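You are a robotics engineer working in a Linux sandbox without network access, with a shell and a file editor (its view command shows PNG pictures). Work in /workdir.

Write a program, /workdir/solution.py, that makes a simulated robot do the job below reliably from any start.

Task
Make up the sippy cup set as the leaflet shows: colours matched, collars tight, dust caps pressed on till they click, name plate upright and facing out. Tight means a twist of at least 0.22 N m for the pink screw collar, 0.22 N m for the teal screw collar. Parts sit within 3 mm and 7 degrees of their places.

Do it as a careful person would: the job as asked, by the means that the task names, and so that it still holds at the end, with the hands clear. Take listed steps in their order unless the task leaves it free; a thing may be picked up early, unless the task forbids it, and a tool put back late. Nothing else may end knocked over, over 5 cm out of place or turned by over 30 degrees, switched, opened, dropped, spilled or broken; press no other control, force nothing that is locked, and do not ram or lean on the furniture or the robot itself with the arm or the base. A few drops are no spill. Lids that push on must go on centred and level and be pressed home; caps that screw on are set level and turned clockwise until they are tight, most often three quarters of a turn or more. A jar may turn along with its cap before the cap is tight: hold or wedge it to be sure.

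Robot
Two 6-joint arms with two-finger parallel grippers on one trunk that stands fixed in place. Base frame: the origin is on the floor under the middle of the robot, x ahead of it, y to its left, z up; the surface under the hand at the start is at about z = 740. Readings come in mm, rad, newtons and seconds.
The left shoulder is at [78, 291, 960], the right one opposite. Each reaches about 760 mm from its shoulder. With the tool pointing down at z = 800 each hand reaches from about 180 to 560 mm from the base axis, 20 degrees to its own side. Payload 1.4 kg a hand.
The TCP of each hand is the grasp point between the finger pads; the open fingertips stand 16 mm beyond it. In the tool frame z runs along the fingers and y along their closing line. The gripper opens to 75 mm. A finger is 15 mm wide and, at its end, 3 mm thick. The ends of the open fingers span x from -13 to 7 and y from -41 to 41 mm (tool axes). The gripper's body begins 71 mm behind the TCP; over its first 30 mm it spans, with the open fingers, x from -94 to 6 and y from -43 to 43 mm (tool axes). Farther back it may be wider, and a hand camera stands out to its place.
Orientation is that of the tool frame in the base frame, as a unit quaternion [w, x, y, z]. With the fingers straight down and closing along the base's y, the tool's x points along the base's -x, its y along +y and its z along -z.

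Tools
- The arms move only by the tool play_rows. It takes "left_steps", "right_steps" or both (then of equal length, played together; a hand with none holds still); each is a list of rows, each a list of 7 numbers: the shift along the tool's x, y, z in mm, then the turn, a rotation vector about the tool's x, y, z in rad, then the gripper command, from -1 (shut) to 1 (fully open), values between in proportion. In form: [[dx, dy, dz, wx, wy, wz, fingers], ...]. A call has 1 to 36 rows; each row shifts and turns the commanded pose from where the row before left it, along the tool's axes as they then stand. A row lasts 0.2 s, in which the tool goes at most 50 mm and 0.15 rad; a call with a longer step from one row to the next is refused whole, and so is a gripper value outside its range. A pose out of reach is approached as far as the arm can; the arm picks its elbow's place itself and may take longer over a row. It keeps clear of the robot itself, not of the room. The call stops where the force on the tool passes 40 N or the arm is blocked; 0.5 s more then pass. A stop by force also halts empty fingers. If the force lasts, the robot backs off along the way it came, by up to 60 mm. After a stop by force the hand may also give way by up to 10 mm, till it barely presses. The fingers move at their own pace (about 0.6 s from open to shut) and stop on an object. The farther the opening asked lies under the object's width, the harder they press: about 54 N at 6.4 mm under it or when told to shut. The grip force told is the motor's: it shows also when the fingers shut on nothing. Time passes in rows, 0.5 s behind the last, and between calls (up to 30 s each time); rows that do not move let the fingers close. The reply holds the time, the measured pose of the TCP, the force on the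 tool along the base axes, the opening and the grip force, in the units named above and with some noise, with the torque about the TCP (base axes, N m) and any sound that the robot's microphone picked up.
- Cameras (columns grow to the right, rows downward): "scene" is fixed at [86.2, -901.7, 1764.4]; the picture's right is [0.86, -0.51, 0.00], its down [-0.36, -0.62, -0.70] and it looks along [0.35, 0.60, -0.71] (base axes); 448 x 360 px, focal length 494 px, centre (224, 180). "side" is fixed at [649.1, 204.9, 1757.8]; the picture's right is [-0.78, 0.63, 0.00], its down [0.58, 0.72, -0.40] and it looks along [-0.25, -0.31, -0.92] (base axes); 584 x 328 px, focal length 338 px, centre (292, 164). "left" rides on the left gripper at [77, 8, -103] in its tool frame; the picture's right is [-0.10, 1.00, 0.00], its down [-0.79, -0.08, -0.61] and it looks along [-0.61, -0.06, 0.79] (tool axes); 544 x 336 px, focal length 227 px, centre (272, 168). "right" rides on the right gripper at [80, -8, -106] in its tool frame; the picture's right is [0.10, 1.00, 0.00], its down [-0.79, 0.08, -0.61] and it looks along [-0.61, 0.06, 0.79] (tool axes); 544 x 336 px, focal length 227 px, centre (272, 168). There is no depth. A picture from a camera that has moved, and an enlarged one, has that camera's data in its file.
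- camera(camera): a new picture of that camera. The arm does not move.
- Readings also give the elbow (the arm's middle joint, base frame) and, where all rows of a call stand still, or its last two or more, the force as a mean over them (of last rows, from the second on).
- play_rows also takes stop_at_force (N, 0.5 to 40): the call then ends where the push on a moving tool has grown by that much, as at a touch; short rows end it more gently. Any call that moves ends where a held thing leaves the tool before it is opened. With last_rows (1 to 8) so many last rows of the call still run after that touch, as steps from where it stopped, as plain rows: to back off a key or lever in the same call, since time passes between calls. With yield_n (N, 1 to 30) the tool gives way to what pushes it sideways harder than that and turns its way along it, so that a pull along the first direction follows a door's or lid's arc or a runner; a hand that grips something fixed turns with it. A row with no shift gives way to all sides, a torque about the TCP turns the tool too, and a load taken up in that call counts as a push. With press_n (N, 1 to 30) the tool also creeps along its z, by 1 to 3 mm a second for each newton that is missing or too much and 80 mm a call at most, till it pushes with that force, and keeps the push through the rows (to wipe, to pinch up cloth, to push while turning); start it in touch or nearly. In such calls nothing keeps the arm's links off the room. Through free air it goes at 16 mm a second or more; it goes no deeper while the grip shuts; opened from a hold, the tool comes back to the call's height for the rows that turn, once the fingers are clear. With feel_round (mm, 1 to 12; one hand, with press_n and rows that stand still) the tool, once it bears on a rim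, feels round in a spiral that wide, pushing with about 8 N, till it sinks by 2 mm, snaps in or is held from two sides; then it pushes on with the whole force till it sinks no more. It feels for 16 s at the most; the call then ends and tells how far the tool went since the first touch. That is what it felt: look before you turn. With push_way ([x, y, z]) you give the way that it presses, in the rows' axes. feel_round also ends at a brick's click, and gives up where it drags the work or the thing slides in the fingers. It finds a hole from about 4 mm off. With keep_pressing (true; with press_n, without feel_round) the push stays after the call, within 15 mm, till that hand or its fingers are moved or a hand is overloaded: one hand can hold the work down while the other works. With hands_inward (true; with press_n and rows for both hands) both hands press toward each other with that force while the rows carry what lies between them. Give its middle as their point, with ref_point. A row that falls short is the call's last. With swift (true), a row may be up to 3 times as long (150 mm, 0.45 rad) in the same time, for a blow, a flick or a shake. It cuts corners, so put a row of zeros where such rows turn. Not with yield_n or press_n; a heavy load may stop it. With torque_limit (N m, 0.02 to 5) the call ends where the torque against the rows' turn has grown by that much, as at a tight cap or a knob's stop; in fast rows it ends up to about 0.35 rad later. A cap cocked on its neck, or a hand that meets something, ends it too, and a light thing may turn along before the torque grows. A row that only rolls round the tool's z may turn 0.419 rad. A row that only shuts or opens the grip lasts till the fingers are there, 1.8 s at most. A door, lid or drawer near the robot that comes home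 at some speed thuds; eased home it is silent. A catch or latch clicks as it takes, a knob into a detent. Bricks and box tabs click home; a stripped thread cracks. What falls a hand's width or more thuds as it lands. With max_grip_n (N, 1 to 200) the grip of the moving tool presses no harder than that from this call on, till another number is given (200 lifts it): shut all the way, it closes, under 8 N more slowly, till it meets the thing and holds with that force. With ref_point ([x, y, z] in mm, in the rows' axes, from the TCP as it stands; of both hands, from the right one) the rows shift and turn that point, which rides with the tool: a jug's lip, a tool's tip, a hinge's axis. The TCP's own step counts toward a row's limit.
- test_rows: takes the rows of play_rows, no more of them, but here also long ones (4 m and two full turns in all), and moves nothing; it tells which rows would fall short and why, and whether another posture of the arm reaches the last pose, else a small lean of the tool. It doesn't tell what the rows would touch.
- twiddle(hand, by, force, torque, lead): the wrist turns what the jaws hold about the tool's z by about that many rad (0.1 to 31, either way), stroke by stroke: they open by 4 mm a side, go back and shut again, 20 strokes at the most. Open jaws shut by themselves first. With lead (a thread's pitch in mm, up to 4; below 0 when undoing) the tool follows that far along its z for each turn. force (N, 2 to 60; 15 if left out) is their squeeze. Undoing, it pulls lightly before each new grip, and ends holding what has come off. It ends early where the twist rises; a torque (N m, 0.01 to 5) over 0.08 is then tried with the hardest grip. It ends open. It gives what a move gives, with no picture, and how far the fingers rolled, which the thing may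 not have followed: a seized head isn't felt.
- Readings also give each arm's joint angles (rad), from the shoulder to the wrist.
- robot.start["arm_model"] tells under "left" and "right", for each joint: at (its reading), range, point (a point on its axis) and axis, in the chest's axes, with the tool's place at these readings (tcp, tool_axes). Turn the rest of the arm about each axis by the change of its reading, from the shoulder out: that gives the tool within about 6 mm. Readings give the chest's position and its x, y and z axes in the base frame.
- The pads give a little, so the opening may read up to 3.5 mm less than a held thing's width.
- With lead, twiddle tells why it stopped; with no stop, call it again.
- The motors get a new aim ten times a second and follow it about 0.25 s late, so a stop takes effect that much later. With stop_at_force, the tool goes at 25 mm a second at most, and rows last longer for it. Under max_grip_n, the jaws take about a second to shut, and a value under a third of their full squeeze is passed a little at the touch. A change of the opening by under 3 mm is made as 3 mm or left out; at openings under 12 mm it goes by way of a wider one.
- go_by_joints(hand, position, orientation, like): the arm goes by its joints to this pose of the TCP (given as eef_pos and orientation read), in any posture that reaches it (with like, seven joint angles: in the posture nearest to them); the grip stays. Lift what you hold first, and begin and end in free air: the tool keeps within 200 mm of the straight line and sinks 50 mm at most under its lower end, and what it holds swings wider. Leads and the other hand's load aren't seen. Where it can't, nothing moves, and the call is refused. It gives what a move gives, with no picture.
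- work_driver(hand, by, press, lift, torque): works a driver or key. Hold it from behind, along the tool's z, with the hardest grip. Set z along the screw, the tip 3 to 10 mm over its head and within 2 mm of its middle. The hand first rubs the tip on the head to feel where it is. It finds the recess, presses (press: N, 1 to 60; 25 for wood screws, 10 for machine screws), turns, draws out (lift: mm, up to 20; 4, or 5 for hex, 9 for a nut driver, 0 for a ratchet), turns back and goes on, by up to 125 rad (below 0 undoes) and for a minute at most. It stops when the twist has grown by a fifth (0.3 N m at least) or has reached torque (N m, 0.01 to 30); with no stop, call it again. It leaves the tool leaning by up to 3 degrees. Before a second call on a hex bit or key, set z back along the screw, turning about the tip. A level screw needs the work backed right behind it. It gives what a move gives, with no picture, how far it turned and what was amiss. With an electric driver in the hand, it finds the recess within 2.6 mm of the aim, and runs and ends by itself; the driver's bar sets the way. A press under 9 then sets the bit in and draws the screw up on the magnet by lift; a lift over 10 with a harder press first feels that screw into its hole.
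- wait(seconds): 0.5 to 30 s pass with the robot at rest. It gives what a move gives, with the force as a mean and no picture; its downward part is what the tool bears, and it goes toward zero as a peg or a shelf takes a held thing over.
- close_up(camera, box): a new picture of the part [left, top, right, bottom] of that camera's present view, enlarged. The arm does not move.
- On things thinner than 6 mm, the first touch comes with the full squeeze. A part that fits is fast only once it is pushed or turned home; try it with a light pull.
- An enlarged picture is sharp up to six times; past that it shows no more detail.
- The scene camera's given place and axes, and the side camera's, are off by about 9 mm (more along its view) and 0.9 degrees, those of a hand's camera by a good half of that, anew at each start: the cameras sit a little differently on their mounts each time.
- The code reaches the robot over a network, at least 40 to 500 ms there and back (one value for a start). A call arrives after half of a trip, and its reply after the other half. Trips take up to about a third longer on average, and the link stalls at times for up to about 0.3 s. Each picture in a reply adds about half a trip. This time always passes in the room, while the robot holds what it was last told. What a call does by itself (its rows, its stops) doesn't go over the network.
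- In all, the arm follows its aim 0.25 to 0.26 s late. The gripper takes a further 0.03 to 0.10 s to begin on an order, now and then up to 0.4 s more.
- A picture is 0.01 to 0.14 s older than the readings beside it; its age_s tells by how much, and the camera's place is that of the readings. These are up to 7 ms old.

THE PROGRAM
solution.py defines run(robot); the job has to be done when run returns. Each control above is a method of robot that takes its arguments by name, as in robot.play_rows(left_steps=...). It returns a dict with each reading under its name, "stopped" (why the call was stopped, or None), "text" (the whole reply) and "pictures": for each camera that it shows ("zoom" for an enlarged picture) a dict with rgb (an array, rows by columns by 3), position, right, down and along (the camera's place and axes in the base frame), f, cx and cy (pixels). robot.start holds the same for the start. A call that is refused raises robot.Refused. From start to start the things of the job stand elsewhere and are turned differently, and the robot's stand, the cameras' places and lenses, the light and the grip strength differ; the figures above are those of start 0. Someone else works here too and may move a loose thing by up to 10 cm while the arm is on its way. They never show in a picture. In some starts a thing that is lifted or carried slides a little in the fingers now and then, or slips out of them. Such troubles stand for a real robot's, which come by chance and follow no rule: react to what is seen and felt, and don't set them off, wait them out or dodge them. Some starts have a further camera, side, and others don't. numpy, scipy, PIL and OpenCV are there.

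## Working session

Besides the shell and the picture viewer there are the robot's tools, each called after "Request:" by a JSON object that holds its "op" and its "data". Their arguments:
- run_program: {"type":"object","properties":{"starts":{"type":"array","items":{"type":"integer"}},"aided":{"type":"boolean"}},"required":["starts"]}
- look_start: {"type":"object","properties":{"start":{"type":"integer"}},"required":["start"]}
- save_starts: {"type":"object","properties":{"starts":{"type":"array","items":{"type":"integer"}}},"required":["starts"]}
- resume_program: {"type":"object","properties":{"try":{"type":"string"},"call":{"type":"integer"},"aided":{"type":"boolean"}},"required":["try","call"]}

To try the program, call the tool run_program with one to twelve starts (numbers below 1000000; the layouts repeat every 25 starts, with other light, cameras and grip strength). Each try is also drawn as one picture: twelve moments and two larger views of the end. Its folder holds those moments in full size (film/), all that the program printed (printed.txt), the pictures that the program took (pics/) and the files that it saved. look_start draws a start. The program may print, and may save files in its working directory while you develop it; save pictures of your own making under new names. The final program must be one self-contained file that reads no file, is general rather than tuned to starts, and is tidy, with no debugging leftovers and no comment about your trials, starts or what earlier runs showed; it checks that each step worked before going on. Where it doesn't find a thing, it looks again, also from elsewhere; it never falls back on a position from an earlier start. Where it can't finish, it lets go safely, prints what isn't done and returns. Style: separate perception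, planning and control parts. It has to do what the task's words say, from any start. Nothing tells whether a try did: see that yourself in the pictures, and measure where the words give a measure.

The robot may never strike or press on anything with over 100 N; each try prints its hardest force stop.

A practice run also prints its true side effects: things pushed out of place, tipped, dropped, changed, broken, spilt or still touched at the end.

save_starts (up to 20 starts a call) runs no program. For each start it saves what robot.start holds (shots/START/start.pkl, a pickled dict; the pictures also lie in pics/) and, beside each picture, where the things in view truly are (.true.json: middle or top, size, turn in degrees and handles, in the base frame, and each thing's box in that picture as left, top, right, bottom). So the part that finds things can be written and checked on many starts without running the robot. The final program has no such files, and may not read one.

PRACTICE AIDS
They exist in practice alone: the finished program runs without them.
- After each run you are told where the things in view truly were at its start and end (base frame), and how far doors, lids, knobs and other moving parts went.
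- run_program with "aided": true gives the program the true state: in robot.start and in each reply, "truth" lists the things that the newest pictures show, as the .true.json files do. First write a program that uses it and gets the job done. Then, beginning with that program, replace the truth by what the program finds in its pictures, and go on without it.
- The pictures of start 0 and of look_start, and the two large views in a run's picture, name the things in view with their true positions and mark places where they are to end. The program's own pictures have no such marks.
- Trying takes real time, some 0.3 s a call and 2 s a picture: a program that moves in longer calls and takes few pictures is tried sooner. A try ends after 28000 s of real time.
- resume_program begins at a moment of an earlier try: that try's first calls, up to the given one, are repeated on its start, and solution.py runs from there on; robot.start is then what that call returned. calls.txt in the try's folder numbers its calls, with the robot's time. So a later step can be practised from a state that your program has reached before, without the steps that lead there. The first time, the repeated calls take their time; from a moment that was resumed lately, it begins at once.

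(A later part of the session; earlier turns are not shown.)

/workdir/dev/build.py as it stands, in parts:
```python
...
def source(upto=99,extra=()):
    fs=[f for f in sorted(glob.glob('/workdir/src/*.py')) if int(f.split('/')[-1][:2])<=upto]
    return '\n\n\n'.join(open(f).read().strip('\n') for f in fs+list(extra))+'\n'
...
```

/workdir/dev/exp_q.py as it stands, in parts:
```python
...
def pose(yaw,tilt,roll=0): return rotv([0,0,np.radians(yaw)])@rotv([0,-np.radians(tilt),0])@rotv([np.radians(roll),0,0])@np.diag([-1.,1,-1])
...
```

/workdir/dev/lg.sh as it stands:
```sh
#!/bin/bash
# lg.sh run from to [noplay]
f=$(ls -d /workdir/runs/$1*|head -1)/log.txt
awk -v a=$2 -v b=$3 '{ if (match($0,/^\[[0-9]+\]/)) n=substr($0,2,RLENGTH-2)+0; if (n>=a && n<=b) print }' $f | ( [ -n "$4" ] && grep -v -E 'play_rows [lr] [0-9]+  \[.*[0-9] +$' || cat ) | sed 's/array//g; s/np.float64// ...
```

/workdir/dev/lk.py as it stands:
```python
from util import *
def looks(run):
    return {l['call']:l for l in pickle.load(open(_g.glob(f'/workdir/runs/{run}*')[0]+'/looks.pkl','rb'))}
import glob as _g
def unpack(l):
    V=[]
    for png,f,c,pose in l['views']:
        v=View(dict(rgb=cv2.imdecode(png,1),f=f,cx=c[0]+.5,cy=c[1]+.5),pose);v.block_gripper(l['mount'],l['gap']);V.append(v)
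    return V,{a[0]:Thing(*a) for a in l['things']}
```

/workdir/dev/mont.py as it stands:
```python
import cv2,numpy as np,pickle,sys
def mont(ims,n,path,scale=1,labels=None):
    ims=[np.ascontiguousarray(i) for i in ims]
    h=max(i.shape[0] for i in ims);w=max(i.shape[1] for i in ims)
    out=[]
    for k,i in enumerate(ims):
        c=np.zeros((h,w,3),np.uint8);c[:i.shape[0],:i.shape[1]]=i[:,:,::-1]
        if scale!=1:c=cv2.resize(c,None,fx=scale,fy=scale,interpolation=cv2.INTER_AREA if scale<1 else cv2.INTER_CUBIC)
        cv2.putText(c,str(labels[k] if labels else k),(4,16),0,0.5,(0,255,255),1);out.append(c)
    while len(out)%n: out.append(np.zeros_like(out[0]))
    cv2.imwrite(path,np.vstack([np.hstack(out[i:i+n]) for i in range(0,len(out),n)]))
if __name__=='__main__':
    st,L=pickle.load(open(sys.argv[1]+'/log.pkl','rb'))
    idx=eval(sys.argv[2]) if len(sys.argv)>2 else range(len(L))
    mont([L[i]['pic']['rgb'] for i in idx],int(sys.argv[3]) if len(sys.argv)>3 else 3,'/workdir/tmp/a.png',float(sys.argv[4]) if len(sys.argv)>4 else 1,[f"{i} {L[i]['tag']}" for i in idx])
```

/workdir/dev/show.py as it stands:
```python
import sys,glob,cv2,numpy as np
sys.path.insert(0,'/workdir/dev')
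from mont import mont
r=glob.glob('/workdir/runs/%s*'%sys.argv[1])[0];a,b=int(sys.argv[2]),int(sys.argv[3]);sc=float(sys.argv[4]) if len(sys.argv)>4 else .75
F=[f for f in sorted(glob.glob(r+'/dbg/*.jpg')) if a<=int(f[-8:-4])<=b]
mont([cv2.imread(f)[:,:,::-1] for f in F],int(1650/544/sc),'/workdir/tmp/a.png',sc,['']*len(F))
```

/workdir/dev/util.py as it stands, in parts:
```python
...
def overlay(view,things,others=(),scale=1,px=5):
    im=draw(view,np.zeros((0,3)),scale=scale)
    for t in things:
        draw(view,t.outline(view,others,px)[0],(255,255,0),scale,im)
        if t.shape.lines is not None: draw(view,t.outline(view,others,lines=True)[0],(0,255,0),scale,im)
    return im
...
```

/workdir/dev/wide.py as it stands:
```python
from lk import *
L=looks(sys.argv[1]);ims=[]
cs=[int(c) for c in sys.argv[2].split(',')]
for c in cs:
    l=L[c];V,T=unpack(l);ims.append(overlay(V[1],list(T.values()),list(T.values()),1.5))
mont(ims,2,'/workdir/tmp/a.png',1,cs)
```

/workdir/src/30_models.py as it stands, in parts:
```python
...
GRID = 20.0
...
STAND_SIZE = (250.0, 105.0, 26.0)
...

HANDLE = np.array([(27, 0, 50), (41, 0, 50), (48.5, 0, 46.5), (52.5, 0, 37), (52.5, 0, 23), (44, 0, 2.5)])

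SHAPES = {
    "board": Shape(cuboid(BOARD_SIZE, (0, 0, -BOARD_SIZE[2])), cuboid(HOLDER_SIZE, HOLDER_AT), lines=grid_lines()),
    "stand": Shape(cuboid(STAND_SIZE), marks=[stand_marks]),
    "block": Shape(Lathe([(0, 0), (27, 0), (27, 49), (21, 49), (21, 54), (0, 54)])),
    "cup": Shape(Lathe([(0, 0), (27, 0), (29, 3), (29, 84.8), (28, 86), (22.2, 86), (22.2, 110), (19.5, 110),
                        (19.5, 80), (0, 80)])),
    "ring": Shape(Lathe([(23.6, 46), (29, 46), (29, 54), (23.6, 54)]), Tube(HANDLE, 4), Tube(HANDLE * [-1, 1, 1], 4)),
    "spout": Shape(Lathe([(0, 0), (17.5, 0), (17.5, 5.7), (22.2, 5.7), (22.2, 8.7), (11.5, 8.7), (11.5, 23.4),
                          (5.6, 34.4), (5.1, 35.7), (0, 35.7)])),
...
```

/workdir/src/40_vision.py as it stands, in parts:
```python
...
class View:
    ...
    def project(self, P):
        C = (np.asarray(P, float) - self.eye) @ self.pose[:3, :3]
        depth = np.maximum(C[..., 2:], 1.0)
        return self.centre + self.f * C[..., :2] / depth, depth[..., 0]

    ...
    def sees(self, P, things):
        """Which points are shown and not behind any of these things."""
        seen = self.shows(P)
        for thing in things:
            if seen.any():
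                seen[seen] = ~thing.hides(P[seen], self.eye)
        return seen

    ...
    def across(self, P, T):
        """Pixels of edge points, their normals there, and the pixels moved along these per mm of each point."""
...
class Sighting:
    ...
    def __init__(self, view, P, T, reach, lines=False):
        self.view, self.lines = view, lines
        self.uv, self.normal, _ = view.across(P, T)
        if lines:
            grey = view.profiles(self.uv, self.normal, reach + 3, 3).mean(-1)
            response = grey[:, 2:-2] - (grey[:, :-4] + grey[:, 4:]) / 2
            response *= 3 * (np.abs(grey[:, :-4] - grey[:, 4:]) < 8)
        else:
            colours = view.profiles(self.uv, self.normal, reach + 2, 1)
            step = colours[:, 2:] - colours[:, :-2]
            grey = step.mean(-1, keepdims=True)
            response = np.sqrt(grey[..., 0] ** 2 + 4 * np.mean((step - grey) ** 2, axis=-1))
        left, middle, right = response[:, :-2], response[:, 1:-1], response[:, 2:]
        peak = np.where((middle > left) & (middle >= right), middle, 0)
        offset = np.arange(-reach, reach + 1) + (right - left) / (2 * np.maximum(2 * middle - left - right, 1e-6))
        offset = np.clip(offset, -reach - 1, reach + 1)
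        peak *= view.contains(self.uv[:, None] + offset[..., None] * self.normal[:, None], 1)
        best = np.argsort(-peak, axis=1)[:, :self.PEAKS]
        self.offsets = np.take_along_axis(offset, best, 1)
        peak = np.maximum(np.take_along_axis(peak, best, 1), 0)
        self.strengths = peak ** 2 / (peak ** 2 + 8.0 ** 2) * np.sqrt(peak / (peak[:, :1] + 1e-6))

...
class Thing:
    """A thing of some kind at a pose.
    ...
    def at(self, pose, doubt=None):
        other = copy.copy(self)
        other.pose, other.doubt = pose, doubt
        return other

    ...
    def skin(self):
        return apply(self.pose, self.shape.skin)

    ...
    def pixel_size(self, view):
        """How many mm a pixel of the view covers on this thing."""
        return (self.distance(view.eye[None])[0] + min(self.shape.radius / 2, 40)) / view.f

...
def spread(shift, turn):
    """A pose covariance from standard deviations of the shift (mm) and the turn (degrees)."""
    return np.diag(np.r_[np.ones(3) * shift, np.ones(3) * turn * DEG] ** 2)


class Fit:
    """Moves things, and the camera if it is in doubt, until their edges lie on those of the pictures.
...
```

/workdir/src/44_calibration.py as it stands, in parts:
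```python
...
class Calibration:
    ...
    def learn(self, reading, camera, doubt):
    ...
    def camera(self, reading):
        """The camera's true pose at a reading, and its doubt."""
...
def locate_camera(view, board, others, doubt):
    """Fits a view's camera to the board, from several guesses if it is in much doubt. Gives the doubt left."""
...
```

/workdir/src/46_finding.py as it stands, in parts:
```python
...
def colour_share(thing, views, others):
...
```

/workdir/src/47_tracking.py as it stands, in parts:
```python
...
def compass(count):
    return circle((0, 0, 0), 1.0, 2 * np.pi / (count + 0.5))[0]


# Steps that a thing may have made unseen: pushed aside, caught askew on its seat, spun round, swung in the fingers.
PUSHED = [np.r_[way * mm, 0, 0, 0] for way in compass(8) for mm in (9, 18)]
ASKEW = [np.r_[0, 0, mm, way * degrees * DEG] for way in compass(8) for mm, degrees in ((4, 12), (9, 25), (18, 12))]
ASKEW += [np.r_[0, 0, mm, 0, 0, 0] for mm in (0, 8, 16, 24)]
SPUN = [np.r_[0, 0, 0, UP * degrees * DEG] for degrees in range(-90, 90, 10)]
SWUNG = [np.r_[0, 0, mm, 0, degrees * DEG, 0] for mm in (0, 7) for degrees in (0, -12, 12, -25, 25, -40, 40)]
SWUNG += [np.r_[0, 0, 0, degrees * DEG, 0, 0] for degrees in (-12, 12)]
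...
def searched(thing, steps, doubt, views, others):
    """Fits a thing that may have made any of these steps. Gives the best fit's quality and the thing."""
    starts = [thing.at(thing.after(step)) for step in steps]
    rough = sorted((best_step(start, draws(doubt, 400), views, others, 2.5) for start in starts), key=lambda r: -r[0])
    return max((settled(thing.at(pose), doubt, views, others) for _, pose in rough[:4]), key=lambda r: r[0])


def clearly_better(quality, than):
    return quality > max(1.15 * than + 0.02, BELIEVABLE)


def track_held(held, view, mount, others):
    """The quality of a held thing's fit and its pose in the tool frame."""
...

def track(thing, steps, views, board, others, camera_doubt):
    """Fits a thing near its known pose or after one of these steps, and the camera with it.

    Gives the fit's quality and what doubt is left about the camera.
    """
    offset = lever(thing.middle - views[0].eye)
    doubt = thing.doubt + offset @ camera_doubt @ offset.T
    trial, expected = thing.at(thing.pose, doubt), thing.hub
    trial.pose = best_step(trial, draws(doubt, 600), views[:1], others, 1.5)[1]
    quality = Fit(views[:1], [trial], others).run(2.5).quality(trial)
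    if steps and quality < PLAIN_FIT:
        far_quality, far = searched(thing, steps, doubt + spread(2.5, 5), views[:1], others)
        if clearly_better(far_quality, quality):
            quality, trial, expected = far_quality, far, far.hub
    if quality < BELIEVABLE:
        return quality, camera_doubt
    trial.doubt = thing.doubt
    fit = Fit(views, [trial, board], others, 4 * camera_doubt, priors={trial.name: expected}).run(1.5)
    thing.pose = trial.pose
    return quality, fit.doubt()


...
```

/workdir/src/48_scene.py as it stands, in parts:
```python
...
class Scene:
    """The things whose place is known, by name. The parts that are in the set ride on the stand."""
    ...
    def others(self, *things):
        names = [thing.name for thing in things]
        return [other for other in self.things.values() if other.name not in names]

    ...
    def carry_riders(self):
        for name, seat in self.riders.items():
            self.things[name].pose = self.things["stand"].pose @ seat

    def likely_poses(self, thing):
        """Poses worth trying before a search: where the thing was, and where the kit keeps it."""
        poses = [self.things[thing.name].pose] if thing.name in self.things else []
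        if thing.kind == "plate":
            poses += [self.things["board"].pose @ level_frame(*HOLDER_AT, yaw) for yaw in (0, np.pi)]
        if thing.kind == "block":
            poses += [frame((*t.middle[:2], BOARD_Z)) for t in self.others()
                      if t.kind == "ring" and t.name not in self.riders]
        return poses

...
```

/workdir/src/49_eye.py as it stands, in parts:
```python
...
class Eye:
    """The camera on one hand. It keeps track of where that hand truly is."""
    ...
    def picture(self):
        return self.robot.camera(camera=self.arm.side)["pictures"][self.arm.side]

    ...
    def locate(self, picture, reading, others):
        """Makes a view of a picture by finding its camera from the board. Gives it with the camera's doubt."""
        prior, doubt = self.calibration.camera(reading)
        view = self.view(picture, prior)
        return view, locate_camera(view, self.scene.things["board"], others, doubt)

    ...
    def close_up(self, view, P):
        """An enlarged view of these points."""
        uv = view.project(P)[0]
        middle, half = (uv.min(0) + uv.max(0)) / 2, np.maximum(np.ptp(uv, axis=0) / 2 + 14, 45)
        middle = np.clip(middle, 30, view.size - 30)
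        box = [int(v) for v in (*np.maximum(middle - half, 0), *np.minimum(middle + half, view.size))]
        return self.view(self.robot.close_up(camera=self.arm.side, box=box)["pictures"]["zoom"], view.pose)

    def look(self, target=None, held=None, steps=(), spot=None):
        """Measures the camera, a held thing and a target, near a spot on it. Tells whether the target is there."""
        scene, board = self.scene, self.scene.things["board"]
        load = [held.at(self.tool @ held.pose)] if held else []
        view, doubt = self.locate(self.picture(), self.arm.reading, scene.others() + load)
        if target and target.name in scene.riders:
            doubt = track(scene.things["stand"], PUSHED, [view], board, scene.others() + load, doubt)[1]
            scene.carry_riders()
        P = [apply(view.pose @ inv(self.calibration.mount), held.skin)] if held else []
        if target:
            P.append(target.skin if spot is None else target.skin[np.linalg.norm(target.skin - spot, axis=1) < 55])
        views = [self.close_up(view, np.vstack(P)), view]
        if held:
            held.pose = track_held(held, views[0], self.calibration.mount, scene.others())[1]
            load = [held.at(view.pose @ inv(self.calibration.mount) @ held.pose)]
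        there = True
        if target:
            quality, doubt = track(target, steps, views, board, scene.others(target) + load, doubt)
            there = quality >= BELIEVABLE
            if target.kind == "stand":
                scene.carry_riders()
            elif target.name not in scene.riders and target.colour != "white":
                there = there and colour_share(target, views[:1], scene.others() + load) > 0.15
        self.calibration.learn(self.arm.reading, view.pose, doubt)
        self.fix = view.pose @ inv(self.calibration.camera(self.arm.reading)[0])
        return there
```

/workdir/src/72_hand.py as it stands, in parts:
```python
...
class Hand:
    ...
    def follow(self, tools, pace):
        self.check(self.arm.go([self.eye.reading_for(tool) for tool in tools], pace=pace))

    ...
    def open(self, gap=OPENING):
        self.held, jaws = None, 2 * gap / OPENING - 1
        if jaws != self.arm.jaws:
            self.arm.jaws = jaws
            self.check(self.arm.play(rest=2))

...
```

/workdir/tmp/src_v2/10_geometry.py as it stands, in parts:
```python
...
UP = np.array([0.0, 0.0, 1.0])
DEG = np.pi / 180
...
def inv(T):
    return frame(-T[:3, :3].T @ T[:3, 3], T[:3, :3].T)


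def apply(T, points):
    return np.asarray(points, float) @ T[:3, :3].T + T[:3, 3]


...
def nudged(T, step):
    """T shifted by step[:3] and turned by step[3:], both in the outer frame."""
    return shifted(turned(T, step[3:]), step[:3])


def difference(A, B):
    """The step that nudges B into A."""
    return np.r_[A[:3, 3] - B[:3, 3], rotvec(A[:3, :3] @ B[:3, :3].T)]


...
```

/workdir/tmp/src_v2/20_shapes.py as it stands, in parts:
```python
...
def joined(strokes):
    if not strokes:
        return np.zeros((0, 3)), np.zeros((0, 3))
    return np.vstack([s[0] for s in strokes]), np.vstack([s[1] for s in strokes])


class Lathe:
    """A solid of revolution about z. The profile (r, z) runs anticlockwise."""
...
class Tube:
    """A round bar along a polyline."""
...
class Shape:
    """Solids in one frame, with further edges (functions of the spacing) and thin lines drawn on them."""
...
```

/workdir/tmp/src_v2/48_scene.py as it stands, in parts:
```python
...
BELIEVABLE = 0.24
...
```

```bash
cd /workdir; W=170 dev/lg.sh 021_start0 1322 1333; W=170 dev/lg.sh 021_start0 1381 1400;  python3 dev/show.py 021_start0 1299 1400 .6
```

```text
[1322] look r dtool [-0.3 0 -0.5] | stand 0.64 [-0 -1 0 0 -0 0.] [491 -310 749.] | held 0.54 [-0.2 0 0.1 -0 -0.1 0.1]
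[1323] r 2 [446.4 -316.6 831.5] F [-0.9 0.3 -1.5] M [0.02 0.01 0.01] gap 2.2 33.5 
[1324] r 2 [446.5 -316.7 831.6] F [-0.9 0.3 -1.3] M [0.01 0.0 0.01] gap 2.2 33.3 
[1325] r 2 [448 -317.2 832.1] F [-3.9 0.2 0.4] M [0.02 -0.03 -0.01] gap 2.2 32.9 
[1326] r 2 [447.8 -317.9 831.8] F [-3.7 1.1 -0.2] M [0.0 0.01 -0.03] gap 2.2 33.9 
[1327] r 31 [448 -316.1 823.8] F [-3.8 2.4 3.7] M [-0.04 -0.03 0.0] gap 2.2 32.6 
[1328] r 4 [448.2 -319.2 824 ] F [-2.8 3.3 4.9] M [-0.12 0.06 -0.05] gap 2.2 33.7 
[1329] r 4 [448.6 -315 819.7] F [3.3 1.2 6 ] M [-0.16 0.05 0.01] gap 2.2 33.2 
[1329] > lower 6.0 7 'miss' [-0.9 -4.6 -5.2 -3.8 -0.3 -0.4]
[1330] r 3 [448.2 -312 819.6] F [3.5 -1.9 6.6] M [0.31 0.07 0.05] gap 2.2 33.3 
[1331] r 4 [447.7 -312.7 818.7] F [2.5 -1.1 12.8] M [0.29 0.11 0.03] gap 2.2 32.9 
[1333] look r dtool [-0.2 0.7 2 ] | stand 0.62 [-0.4 -1.1 0 -0 0 -0.5] [490.6 -311.2 749 ] | held 0.44 [-0.9 0.4 -0.4 -0.4 0.1 0.2]
[1333] sits plate False [0.3 7 6.8 1.4 -0 0.2]
[1381] look r dtool [0.2 0.9 0.5] | stand 0.69 [3.2 -3.5 6.8 -1.1 -5.2 0.2] [491.2 -310.6 749.7] | held 0.49 [0.6 -0 -0.5 -0 0.3 -0.2]
[1382] r 2 [445 -319.4 827.2] F [5.8 -0.8 -1.3] M [-0.01 0.04 0.01] gap 2.2 33.4 
[1383] r 2 [444.8 -319.3 827.1] F [4.5 -1.4 -1.4] M [-0.08 0.06 0.02] gap 2.2 33.4 
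[1384] r 2 [445.4 -319.1 827.5] F [-0.8 -0.1 -2 ] M [-0.06 -0.02 -0.01] gap 2.2 33.0 
[1385] r 2 [446.1 -319.2 828.3] F [4 -1.4 -0.7] M [-0.02 0.02 0.01] gap 2.2 33.5 
[1386] r 31 [446.4 -318.3 820.8] F [-4.6 0.9 1.2] M [-0.01 -0.05 0.0] gap 2.2 33.4 
[1387] r 4 [445.4 -322.8 820.2] F [-3.3 2.6 -0.1] M [-0.05 -0.03 -0.04] gap 2.2 33.4 
[1388] r 4 [445.6 -318.7 814.4] F [-1.7 1.2 -0.7] M [0.06 -0.06 0.01] gap 2.2 33.4 
[1388] > lower 6.0 13 'miss' [0.6 -1.9 -3.6 -2.9 0.3 -0.1]
[1389] r 3 [446.4 -315.6 812.7] F [6.3 -2 -2.6] M [0.02 0.03 0.05] gap 2.2 33.9 
[1390] r 3 [446 -317.3 811.9] F [-3.6 1.1 0.8] M [0.02 -0.05 0.02] gap 2.2 33.6 
[1392] look r dtool [-0.1 -0.7 -1.7] | stand 0.71 [0.2 0.2 0 0 0 -0 ] [491.4 -310.4 749.7] | held 0.43 [-0.4 0.2 0.3 -0.2 -0 0.3]
[1392] sits plate True [-0.8 0.8 -0.3 0.5 0.2 0 ]
[1392] > withdraw right
[1393] r 2 [445.9 -319 811.5] F [-1.6 0.3 1.1] M [0.07 0.01 -0.01] gap 23.1 0.1 
[1394] r 5 [445.9 -337.2 857 ] F [0.4 0.9 -1 ] M [0.05 -0.01 -0.04] gap 23.1 0.2 
[1394] > inspect plate
[1395] r 2 [446.8 -338.4 858.9] F [-0.2 0.4 -0.2] M [-0.02 -0.01 -0.03] gap 74.6 0.1 
[1395] > travel 'right' [419.9 -318.9 851 ]
[1396] r 19 [416.9 -325.8 858.7] F [-0.8 -0.4 2.1] M [0.05 0.09 0.07] gap 74.6 0.1 
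[1398] look r dtool [0 0.6 1 ] | plate 0.8 [-0.1 1.4 0 0.1 -2.6 0.4] [451.1 -309.2 760.8]
[1398] sits plate True [-0.1 1.4 0 0.1 -2.6 0.4]
[1398] DONE plate clock 2069.9
[1398] > withdraw -
[1398] > withdraw -
[1398] > travel 'right' [230. -430. 1000.]
[1399] r 17 [230.9 -445.2 996.9] F [2.4 -1.6 0.8] M [0.02 -0.02 0.02] gap 74.6 0.1 
[1399] T 2409.7453875541687 cpu 294.716886525
```

View /workdir/tmp/a.png

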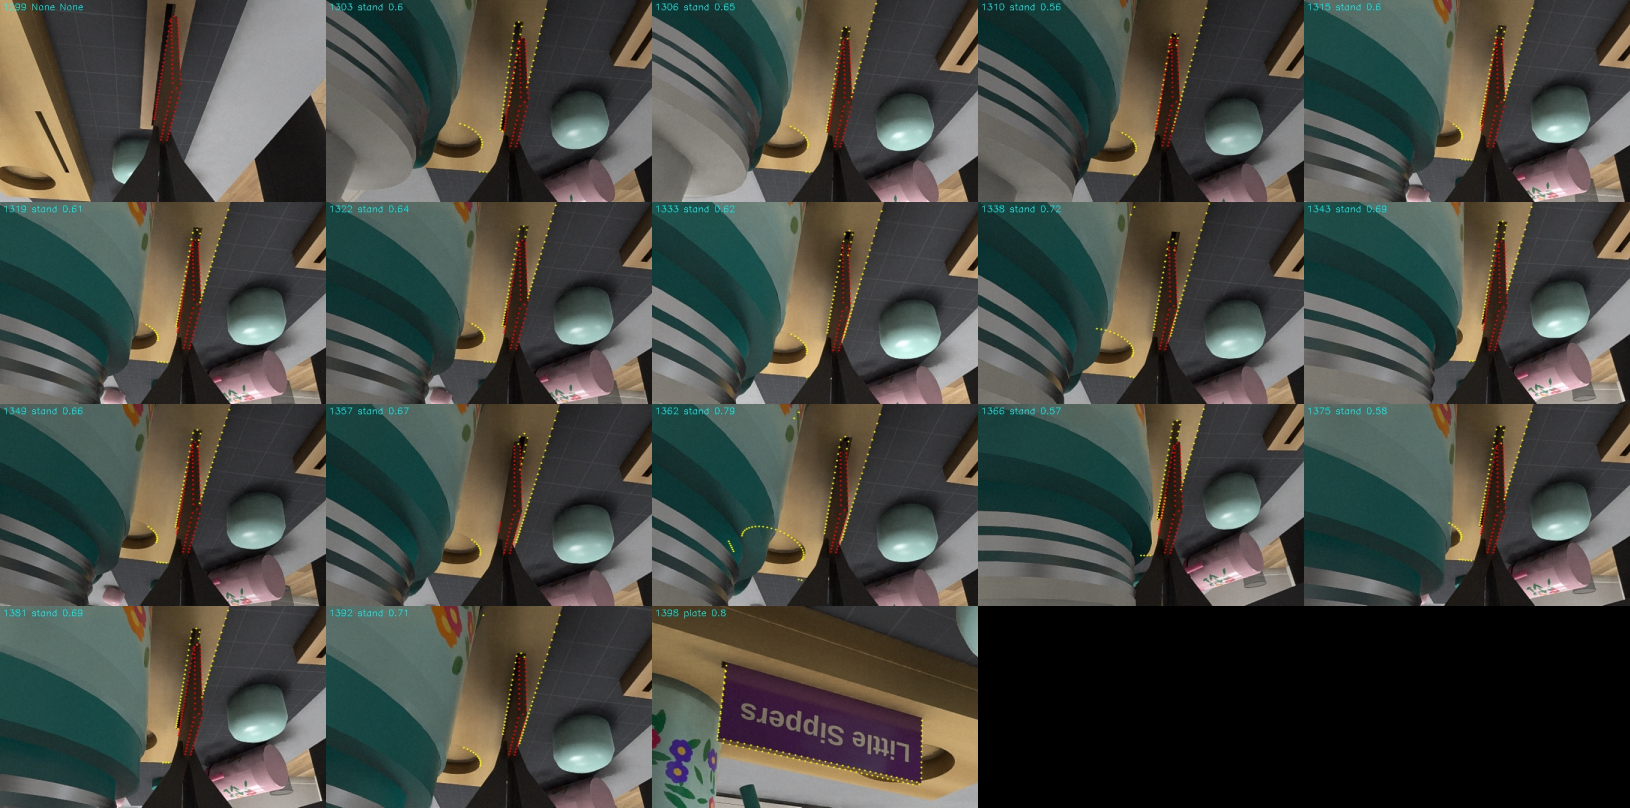

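```bash
cd /workdir; for r in 8 7 18; do echo == $r; grep -E 'DONE|FAILED|MISHAP|FAIL|sits.*False|^\[[0-9]+\] T ' runs/021_start$r/log.txt | sed 's/  */ /g' | cut -c1-170; done; cd dev;  python3 wide.py 021_start0 1207,1291,1310,1392
```

```text
== 8
[62] DONE cup teal clock 117.2
[100] DONE cup pink clock 163.9
[140] DONE ring teal clock 213.3
[190] DONE ring pink clock 277.4
[272] DONE spout teal clock 380.2
[312] DONE spout pink clock 428.7
[377] MISHAP can't multiply sequence by non-int of type 'numpy.bool'
 log('STEP',nm);r=_ach(self,step,*a);log('DONE' if r else 'FAILED',nm,'clock',Q.get('clock'));save_state(self,nm);return r
[380] T 674.3211100101471 cpu 97.150586389
== 7
[65] DONE cup teal clock 130.2
[100] DONE cup pink clock 171.3
[144] DONE ring teal clock 228.0
[230] DONE ring pink clock 356.2
[309] DONE spout teal clock 466.6
[389] DONE spout pink clock 573.0
[466] MISHAP can't multiply sequence by non-int of type 'numpy.bool'
 log('STEP',nm);r=_ach(self,step,*a);log('DONE' if r else 'FAILED',nm,'clock',Q.get('clock'));save_state(self,nm);return r
[469] T 806.4433133602142 cpu 117.004863577
== 18
[57] DONE cup teal clock 114.9
[105] sits pink cup False [ 1.9 2.9 1.1 2.6 -1.9 -0. ]
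[108] DONE cup pink clock 167.5
[154] DONE ring teal clock 222.0
[189] DONE ring pink clock 271.2
[207] look r FAIL dtool [-0.9 -1.9 0.4] | teal cup 0.14 [0. 0. 0. 0. 0. 0.] [ 476. -460.5 768.6] | stand 0.59 [-3. 16.9 -6.6] | held 0.59 [ 3.1 -0. 3.5 6.1 -1.8 4.3]
[207] MISHAP the teal cup is not where it should be
[268] look r FAIL dtool [-0.9 -0.1 0.4] | teal cup 0.09 [0. 0. 0. 0. 0. 0.] [ 485.3 -461.5 771.5] | stand 0.55 [ 1.3 -0.8 1.6] | held 0.56 [-0.3 0. 0.6 -0. -0.2 0. ]
[268] MISHAP the teal cup is not where it should be
[331] look r FAIL dtool [-0.5 -0.4 0. ] | teal cup 0.06 [0. 0. 0. 0. 0. 0.] [ 485. -462.8 771.6] | stand 0.57 [ 1.6 -1.6 1.8] | held 0.56 [-0.3 0.1 0.6 -0. -0. 0. ]
[331] MISHAP the teal cup is not where it should be
[395] look r FAIL dtool [-1. -1.3 0.2] | teal cup 0.06 [0. 0. 0. 0. 0. 0.] [ 490.2 -464.9 755.4] | stand 0.56 [3.7 1.9 0. ] | held 0.53 [-0.2 -0. 0.6 0.2 -0. -0. ]
[395] MISHAP the teal cup is not where it should be
[494] DONE spout teal clock 744.5
[565] DONE spout pink clock 834.1
[626] MISHAP can't multiply sequence by non-int of type 'numpy.bool'
 log('STEP',nm);r=_ach(self,step,*a);log('DONE' if r else 'FAILED',nm,'clock',Q.get('clock'));save_state(self,nm);return r
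[629] T 1064.7501194477081 cpu 141.136574052
```

```bash
cd /workdir/dev; cp ../tmp/a.png ../tmp/b.png; python3 wide.py 021_start18 105,207,268,395; python3 -c "
import cv2,numpy as np
a=cv2.imread('/workdir/tmp/b.png');b=cv2.imread('/workdir/tmp/a.png');cv2.imwrite('/workdir/tmp/a.png',cv2.resize(np.vstack([a[:504],b]),None,fx=.85,fy=.85,interpolation=cv2.INTER_AREA))"
```

```text
(no output)
```

View /workdir/tmp/a.png

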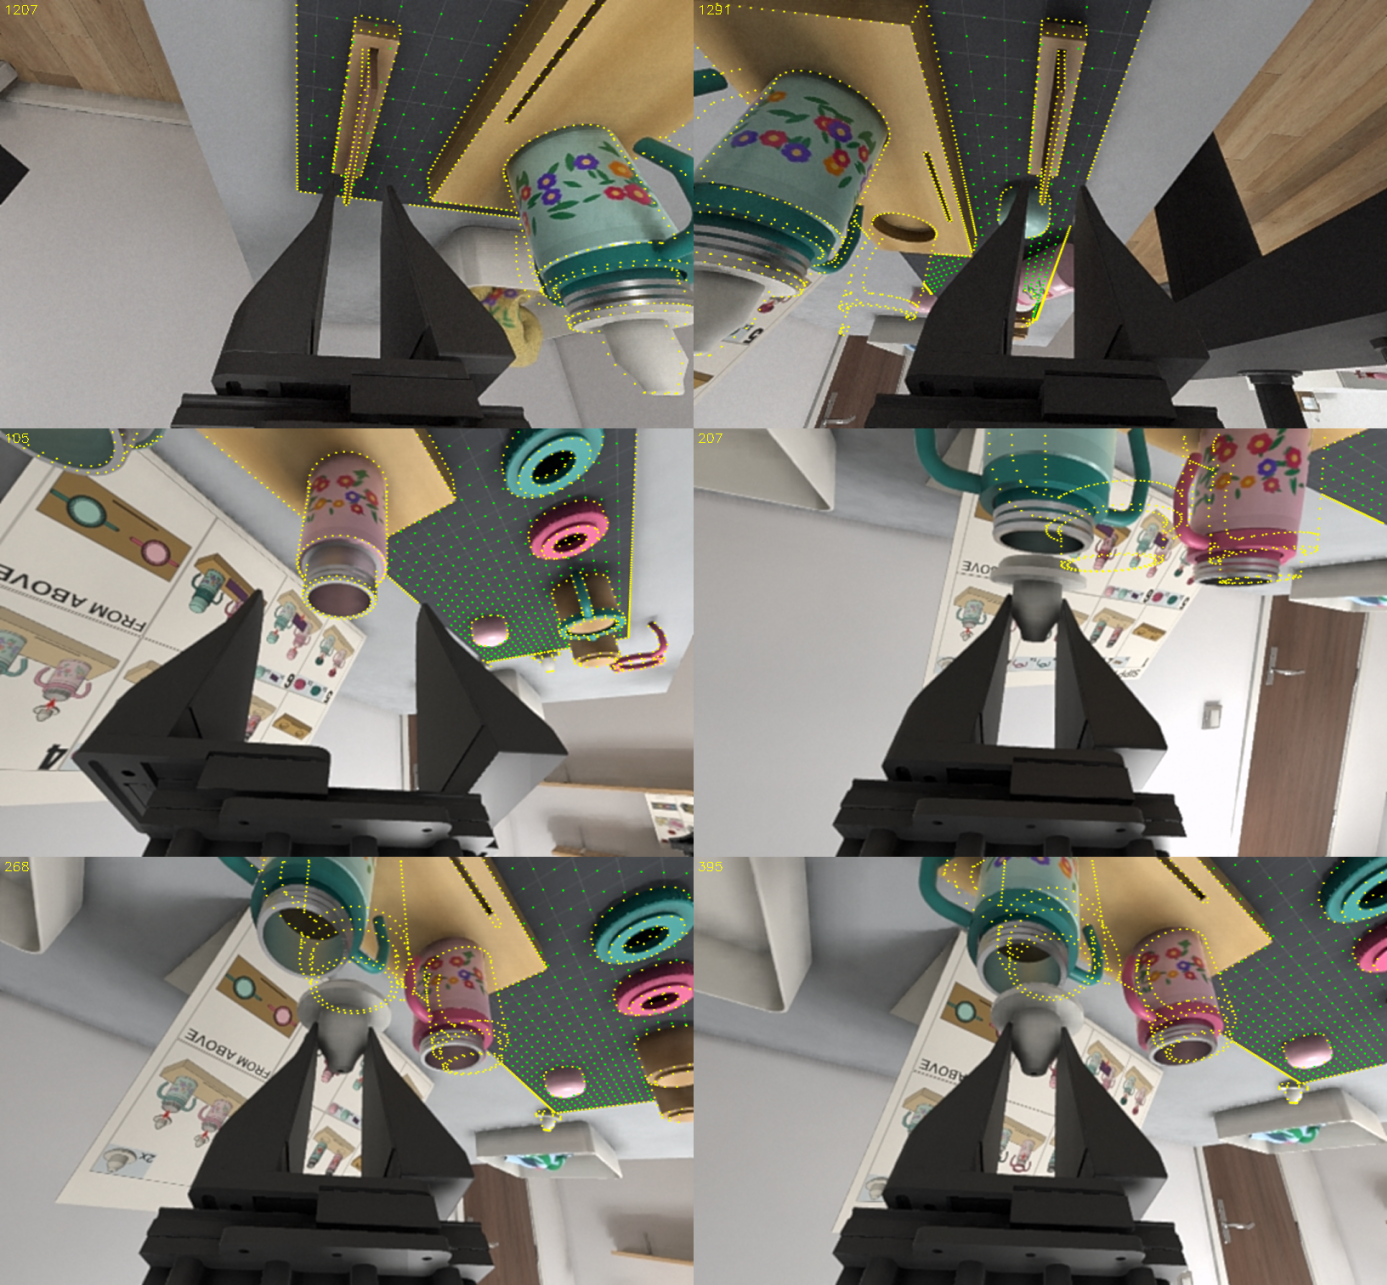

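```bash
cd /workdir; cp -r src tmp/src_v3; python3 - <<'E'
import re
def sub(f,a,b,n=1):
    p='/workdir/src/'+f;s=open(p).read();assert s.count(a)>=1,(f,a);assert n==0 or s.count(a)==n,(f,a,s.count(a));open(p,'w').write(s.replace(a,b))
open('/workdir/dev/ed.py','w').write('''def sub(f,a,b,n=1):
    p='/workdir/src/'+f if '/' not in f else f;s=open(p).read();assert s.count(a)>=1,(f,a);assert n==0 or s.count(a)==n,(f,a,s.count(a));open(p,'w').write(s.replace(a,b))
''')
sub('30_models.py','''HANDLE = np.array([(27, 0, 50), (41, 0, 50), (48.5, 0, 46.5), (52.5, 0, 37), (52.5, 0, 23), (44, 0, 2.5)])
''','''HANDLE = np.array([(27, 0, 50), (41, 0, 50), (48.5, 0, 46.5), (52.5, 0, 37), (52.5, 0, 23), (44, 0, 2.5)])
RIM = Lathe([(23.6, 46), (29, 46), (29, 54), (23.6, 54)])
''')
sub('30_models.py','''    "ring": Shape(Lathe([(23.6, 46), (29, 46), (29, 54), (23.6, 54)]), Tube(HANDLE, 4), Tube(HANDLE * [-1, 1, 1], 4)),
''','''    "ring": Shape(RIM, Tube(HANDLE, 4), Tube(HANDLE * [-1, 1, 1], 4)),
    "rim": Shape(RIM),
''')
sub('40_vision.py','''        if lines:
            P, T = self.shape.lines
        else:
            P, T = self.shape.edges(apply(inv(self.pose), view.eye), pixels * self.pixel_size(view))
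        P, T = apply(self.pose, P), T @ self.pose[:3, :3].T
        seen = view.sees(P, [other for other in others if other.name != self.name])
        return P[seen], T[seen]
''','''        spacing = GRID if lines else pixels * self.pixel_size(view)
        P, T = self.shape.lines if lines else self.shape.edges(apply(inv(self.pose), view.eye), spacing)
        P, T = apply(self.pose, P), T @ self.pose[:3, :3].T
        apart = np.linalg.norm(view.project(P + spacing * T)[0] - view.project(P)[0], axis=1)
        share = np.minimum(apart / (0.6 * pixels), 1)
        if lines:
            share *= np.abs(np.sum(view.across(P, T)[2] * np.cross(T, UP), axis=1)) * GRID > pixels
        seen = np.diff(np.floor(np.cumsum(share) + 0.5), prepend=0) > 0
        seen[seen] = view.sees(P[seen], [other for other in others if other.name != self.name])
        return P[seen], T[seen]


class Group:
    """The shape of things that move as one, in the frame of the first. Handles, which may spin, give no edges."""

    lines = None

    def __init__(self, things):
        first = things[0]
        self.members = [thing.at(inv(first.pose) @ thing.pose) for thing in things]
        self.sparse, self.middle, self.radius = first.shape.sparse, first.shape.middle, first.shape.radius

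    def distance(self, P):
        return np.min([member.distance(P) for member in self.members], axis=0)

    def hides(self, P, eye):
        return np.any([member.hides(P, eye) for member in self.members], axis=0)

    def edges(self, eye, spacing):
        strokes = []
        for member in self.members:
            shape = SHAPES["rim"] if member.kind == "ring" else member.shape
            P, T = shape.edges(apply(inv(member.pose), eye), spacing)
            strokes.append((apply(member.pose, P), T @ member.pose[:3, :3].T))
        P, T = joined(strokes)
        seen = ~self.hides(P, eye)
        return P[seen], T[seen]


def grouped(things):
    """The first of these things, with the shape of them all."""
    whole = copy.copy(things[0])
    if len(things) > 1:
        whole.shape = Group(things)
    return whole
''')
sub('47_tracking.py','''PUSHED = [np.r_[way * mm, 0, 0, 0] for way in compass(8) for mm in (9, 18)]
ASKEW = [np.r_[0, 0, mm, way * degrees * DEG] for way in compass(8) for mm, degrees in ((4, 12), (9, 25), (18, 12))]
ASKEW += [np.r_[0, 0, mm, 0, 0, 0] for mm in (0, 8, 16, 24)]
''','''PUSHED = [np.r_[way * mm, 0, 0, 0] for way in compass(8) for mm in (9, 18)]
PUSHED += [np.r_[0, 0, 0, UP * degrees * DEG] for degrees in (-8, 8)]
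ASKEW = [np.r_[0, 0, mm, way * degrees * DEG] for way in compass(8) for mm, degrees in ((4, 12), (9, 25), (18, 12))]
ASKEW += [np.r_[0, 0, mm, 0, 0, 0] for mm in (0, 8, 16, 24)] + PUSHED[:-2:4]
''')
sub('47_tracking.py','''def track(thing, steps, views, board, others, camera_doubt):
    """Fits a thing near its known pose or after one of these steps, and the camera with it.
''','''def track(thing, steps, views, ground, others, camera_doubt):
    """Fits a thing near its known pose or after one of these steps, and the camera to it and the things of the ground.
''')
sub('47_tracking.py','''        far_quality, far = searched(thing, steps, doubt + spread(2.5, 5), views[:1], others)
        if clearly_better(far_quality, quality):
            quality, trial, expected = far_quality, far, far.hub
''','''        free = np.any(steps, axis=0)
        far_quality, far = searched(thing, steps, doubt + free * spread(2.5, 5), views[:1], others)
        if clearly_better(far_quality, quality):
            quality, trial, expected = far_quality, far, nudged(expected, free * difference(far.hub, expected))
''')
sub('47_tracking.py','''Fit(views, [trial, board], others, 4 * camera_doubt''','''Fit(views, [trial, *ground], [trial, *others], 4 * camera_doubt''')
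sub('48_scene.py','''    def likely_poses(''','''    def stack(self, thing):
        """A thing, and the parts of the set that stand on it if it is the stand or a cup."""
        riders = [self.things[name] for name in self.riders if name != thing.name]
        if thing.kind == "cup" and thing.name in self.riders:
            return [thing] + [rider for rider in riders if rider.name.split()[0] == thing.name.split()[0]]
        return [thing] + riders * (thing.kind == "stand")

    def is_on_stand(self, thing):
        stand = self.things.get("stand", thing)
        return stand is not thing and np.all(np.abs(apply(inv(stand.pose), thing.middle)) < np.multiply(STAND_SIZE, (0.5, 0.5, 9)))

    def likely_poses(''')
p='/workdir/src/49_eye.py';s=open(p).read();i=s.index('    def look(self')
s=s[:i]+'''    def follow(self, thing, steps, views, load, doubt):
        """Tracks a thing with what stands on it. Gives the fit's quality and what doubt is left about the camera."""
        scene, stack = self.scene, self.scene.stack(thing)
        whole, ground = grouped(stack), [scene.things["board"]]
        if scene.is_on_stand(thing):
            rest = grouped([part for part in scene.stack(scene.things["stand"]) if part not in stack])
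            ground.append(rest.at(rest.pose))
        quality, doubt = track(whole, steps, views, ground, scene.others(*stack) + load, doubt)
        thing.pose = whole.pose
        if thing.kind == "stand":
            scene.carry_riders()
        return quality, doubt

    def look(self, target=None, held=None, steps=(), spot=None):
        """Measures the camera, a held thing and a target, near a spot on it. Tells whether the target is there."""
        scene, mount = self.scene, self.calibration.mount
        load = [held.at(self.tool @ held.pose)] if held else []
        view, doubt = self.locate(self.picture(), self.arm.reading, scene.others() + load)
        if target and scene.is_on_stand(target):
            doubt = self.follow(scene.things["stand"], PUSHED, [view], load, doubt)[1]
        P = [apply(view.pose @ inv(mount), held.skin)] if held else []
        if target:
            P.append(target.skin if spot is None else target.skin[np.linalg.norm(target.skin - spot, axis=1) < 55])
        views = [self.close_up(view, np.vstack(P)), view]
        if held:
            held.pose = track_held(held, views[0], mount, scene.others())[1]
            load = [held.at(view.pose @ inv(mount) @ held.pose)]
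        there = True
        if target:
            quality, doubt = self.follow(target, steps, views, load, doubt)
            there = quality >= BELIEVABLE
            if target.name not in scene.riders and target.kind not in ("stand", "spout", "plate"):
                there = there and colour_share(target, views[:1], scene.others() + load) > 0.15
        self.calibration.learn(self.arm.reading, view.pose, doubt)
        self.fix = view.pose @ inv(self.calibration.camera(self.arm.reading)[0])
        return there
'''
open(p,'w').write(s)
E
cat > dev/t_look.py <<'E'
from lk import *
# replays logged looks with the present code: python3 t_look.py RUN calls [fixstand]
L=looks(sys.argv[1]);ims=[];cs=[int(c) for c in sys.argv[2].split(',')]
import glob
R=glob.glob('/workdir/runs/%s*'%sys.argv[1])[0]
def D(A,B): return difference(A,B)*[1,1,1,57.3,57.3,57.3]
np.set_printoptions(precision=1)
S0=pickle.load(open(sorted(glob.glob(R+'/state_*'),key=lambda f:int(f.split('_')[-1][:-4]))[0],'rb'));stand0=[a for a in S0['things'] if a[0]=='stand'][0][2]
for c in cs:
    l=L[c];V,T=unpack(l);sc=Scene();sc.things={a[0]:Thing(*a) for a in l['before']}
    st=max((f for f in glob.glob(R+'/state_*') if int(f.split('_')[-1][:-4])<c),key=lambda f:int(f.split('_')[-1][:-4]));S=pickle.load(open(st,'rb'))
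    sc.riders={k:v for k,v in S['riders'].items() if k in sc.things};sc.things['stand'].pose=stand0;sc.things['stand'].doubt=spread((2.5,2.5,.1),(.05,.05,2));sc.carry_riders()
    e=Eye.__new__(Eye);e.scene=sc;t=sc.things[l['target']];p0=t.pose;cam=V[1].pose;load=[]
    if l['held']: h=l['held'];load=[Thing(h[0],h[1],cam@inv(l['mount'])@h[2],None,h[3])]
    t0=time.time();d=locate_camera(V[1],sc.things['board'],sc.others()+load,spread(1.5,.3));o='%d %s cam %s'%(c,t.name,D(V[1].pose,cam)[:3])
    if sc.is_on_stand(t): q,d=e.follow(sc.things['stand'],PUSHED,V[1:],load,d);o+=' | stand %.2f %s cam %s'%(q,D(sc.things['stand'].pose,stand0),D(V[1].pose,cam)[:3])
    V[0].pose=V[1].pose;p0=t.pose
    q,d=e.follow(t,() if t.name in sc.riders else PUSHED,V,load,d);o+=' | %.2f %s cam %s T%.1f'%(q,D(t.pose,p0),D(V[1].pose,cam)[:3],time.time()-t0);print(o.replace('  ',' '))
    w=grouped(sc.stack(t));ims.append(overlay(V[0],[w],sc.others(*sc.stack(t))+load,1,7))
mont(ims,3,'/workdir/tmp/a.png',1,cs)
E
cd dev; export OMP_NUM_THREADS=1 OPENBLAS_NUM_THREADS=1; python3 t_look.py 021_start0 410,498,570,648,765,873,1310,1338,1362; cp ../tmp/a.png ../tmp/b.png; python3 t_look.py 021_start18 105,207,268,331,395
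```

```text
410 teal cup cam [ 0.2 -0.2 0.2] | stand 0.38 [-0.3 0.6 0. -0.  0.  0.5] cam [-0.8 -0.1 -0.2] | 0.36 [ 0.5 0.3 0.  0. -0.  0. ] cam [-0.4 -0.1 0.4] T1.0
498 teal cup cam [ 0.2 0.1 -0. ] | stand 0.40 [-0.7 0.6 0. -0.  0.  0.2] cam [-1.1 0.2 -0.4] | 0.31 [ 1.1 0.7 -0.1 0.1 -0.  0. ] cam [-0.9 0.2 0.5] T1.1
570 teal cup cam [ 0.1 0.3 -0.2] | stand 0.44 [-0.3 0.8 -0. -0.  0.  0.6] cam [-0.6 0.2 0.3] | 0.32 [ 0.6 0.6 -0.  0. -0.1 -0. ] cam [-0.4 0.1 1. ] T1.0
648 teal cup cam [0.2 0.1 0.1] | stand 0.38 [-0.2 0.5 0. -0.  0.  0.5] cam [-0.6 0.2 0. ] | 0.34 [ 0.6 0.7 -0.  0. -0.  0. ] cam [-0.5 0.3 0.8] T1.0
765 pink cup cam [0.2 0. 0. ] | stand 0.43 [-0.1 0. -0.  0.  0. -0.1] cam [0.3 0.1 0.5] | 0.35 [-0.2 -0. -0.1 0.1 0.  0. ] cam [-0.1 0.2 0.6] T1.0
873 pink cup cam [ 0.2 0.2 -0.2] | stand 0.44 [-0.4 -0.1 0.  0.  0. -0.1] cam [-1.5 0.3 -0.6] | 0.37 [ 0.6 -0.2 0.1 -0.  0. -0. ] cam [-0.7 0.5 -0.6] T1.5
1310 stand cam [ 0.  0. -0.2] | 0.26 [-0.4 -4.7 0.1 -0.  0.1 0.3] cam [-2.2 -0.6 -0.9] T2.5
1338 stand cam [-0.1 0.1 -0.2] | 0.26 [-0.4 -5.  0.1 -0.  0.1 0.5] cam [-1.5 -0.2 -0.6] T2.9
1362 stand cam [-0.1 -1.3 -0.5] | 0.33 [ 0.1 -6.7 0. -0.  0.  0.1] cam [-1.2 -2.3 -0.7] T2.7
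105 pink cup cam [ 0.  0.1 -0.1] | stand 0.64 [-0.5 -0.1 0. -0.  0.  0.1] cam [-0.2 0. -0.6] | 0.56 [-0.2 -0.1 0.3 -0.1 -0.1 0.6] cam [-0.3 0.1 -0.5] T0.2
207 teal cup cam [-0.2 -0.2 -0.2] | stand 0.45 [-0.3 -0.8 -0. -0.  0.  0.2] cam [-0.2 -0.9 -0.5] | 0.36 [-1.2 -0.4 -0.1 0. -0. -0. ] cam [ 0.3 -1. -0.7] T0.9
268 teal cup cam [-0.  0.1 0. ] | stand 0.50 [-0.5 0.6 -0. -0.  0.  0.2] cam [-0.4 0.1 -0.4] | 0.37 [ 0.2 0.6 -0.  0.1 0.  0. ] cam [-0.2 0.7 -0.3] T0.8
331 teal cup cam [ 0. -0.1 -0.1] | stand 0.48 [-1.  0.1 0.  0. -0. -0.4] cam [ 0.6 -0.1 -0.2] | 0.43 [1.1 0.8 0.1 0. 0. 0. ] cam [ 0.6 0.2 -0.5] T0.8
395 teal cup cam [-0.1 0. -0. ] | stand 0.50 [-0.7 0.5 -0. -0.  0.  0.1] cam [-0.6 0.2 -0.9] | 0.41 [ 0.1 0.5 0. -0. -0. -0. ] cam [-0.2 0.8 -1.1] T0.8
```

```bash
cd /workdir; python3 -c "
import cv2,numpy as np
a=cv2.imread('/workdir/tmp/b.png');b=cv2.imread('/workdir/tmp/a.png');cv2.imwrite('/workdir/tmp/a.png',np.vstack([a,b[:336]]))"
```

```text
(no output)
```

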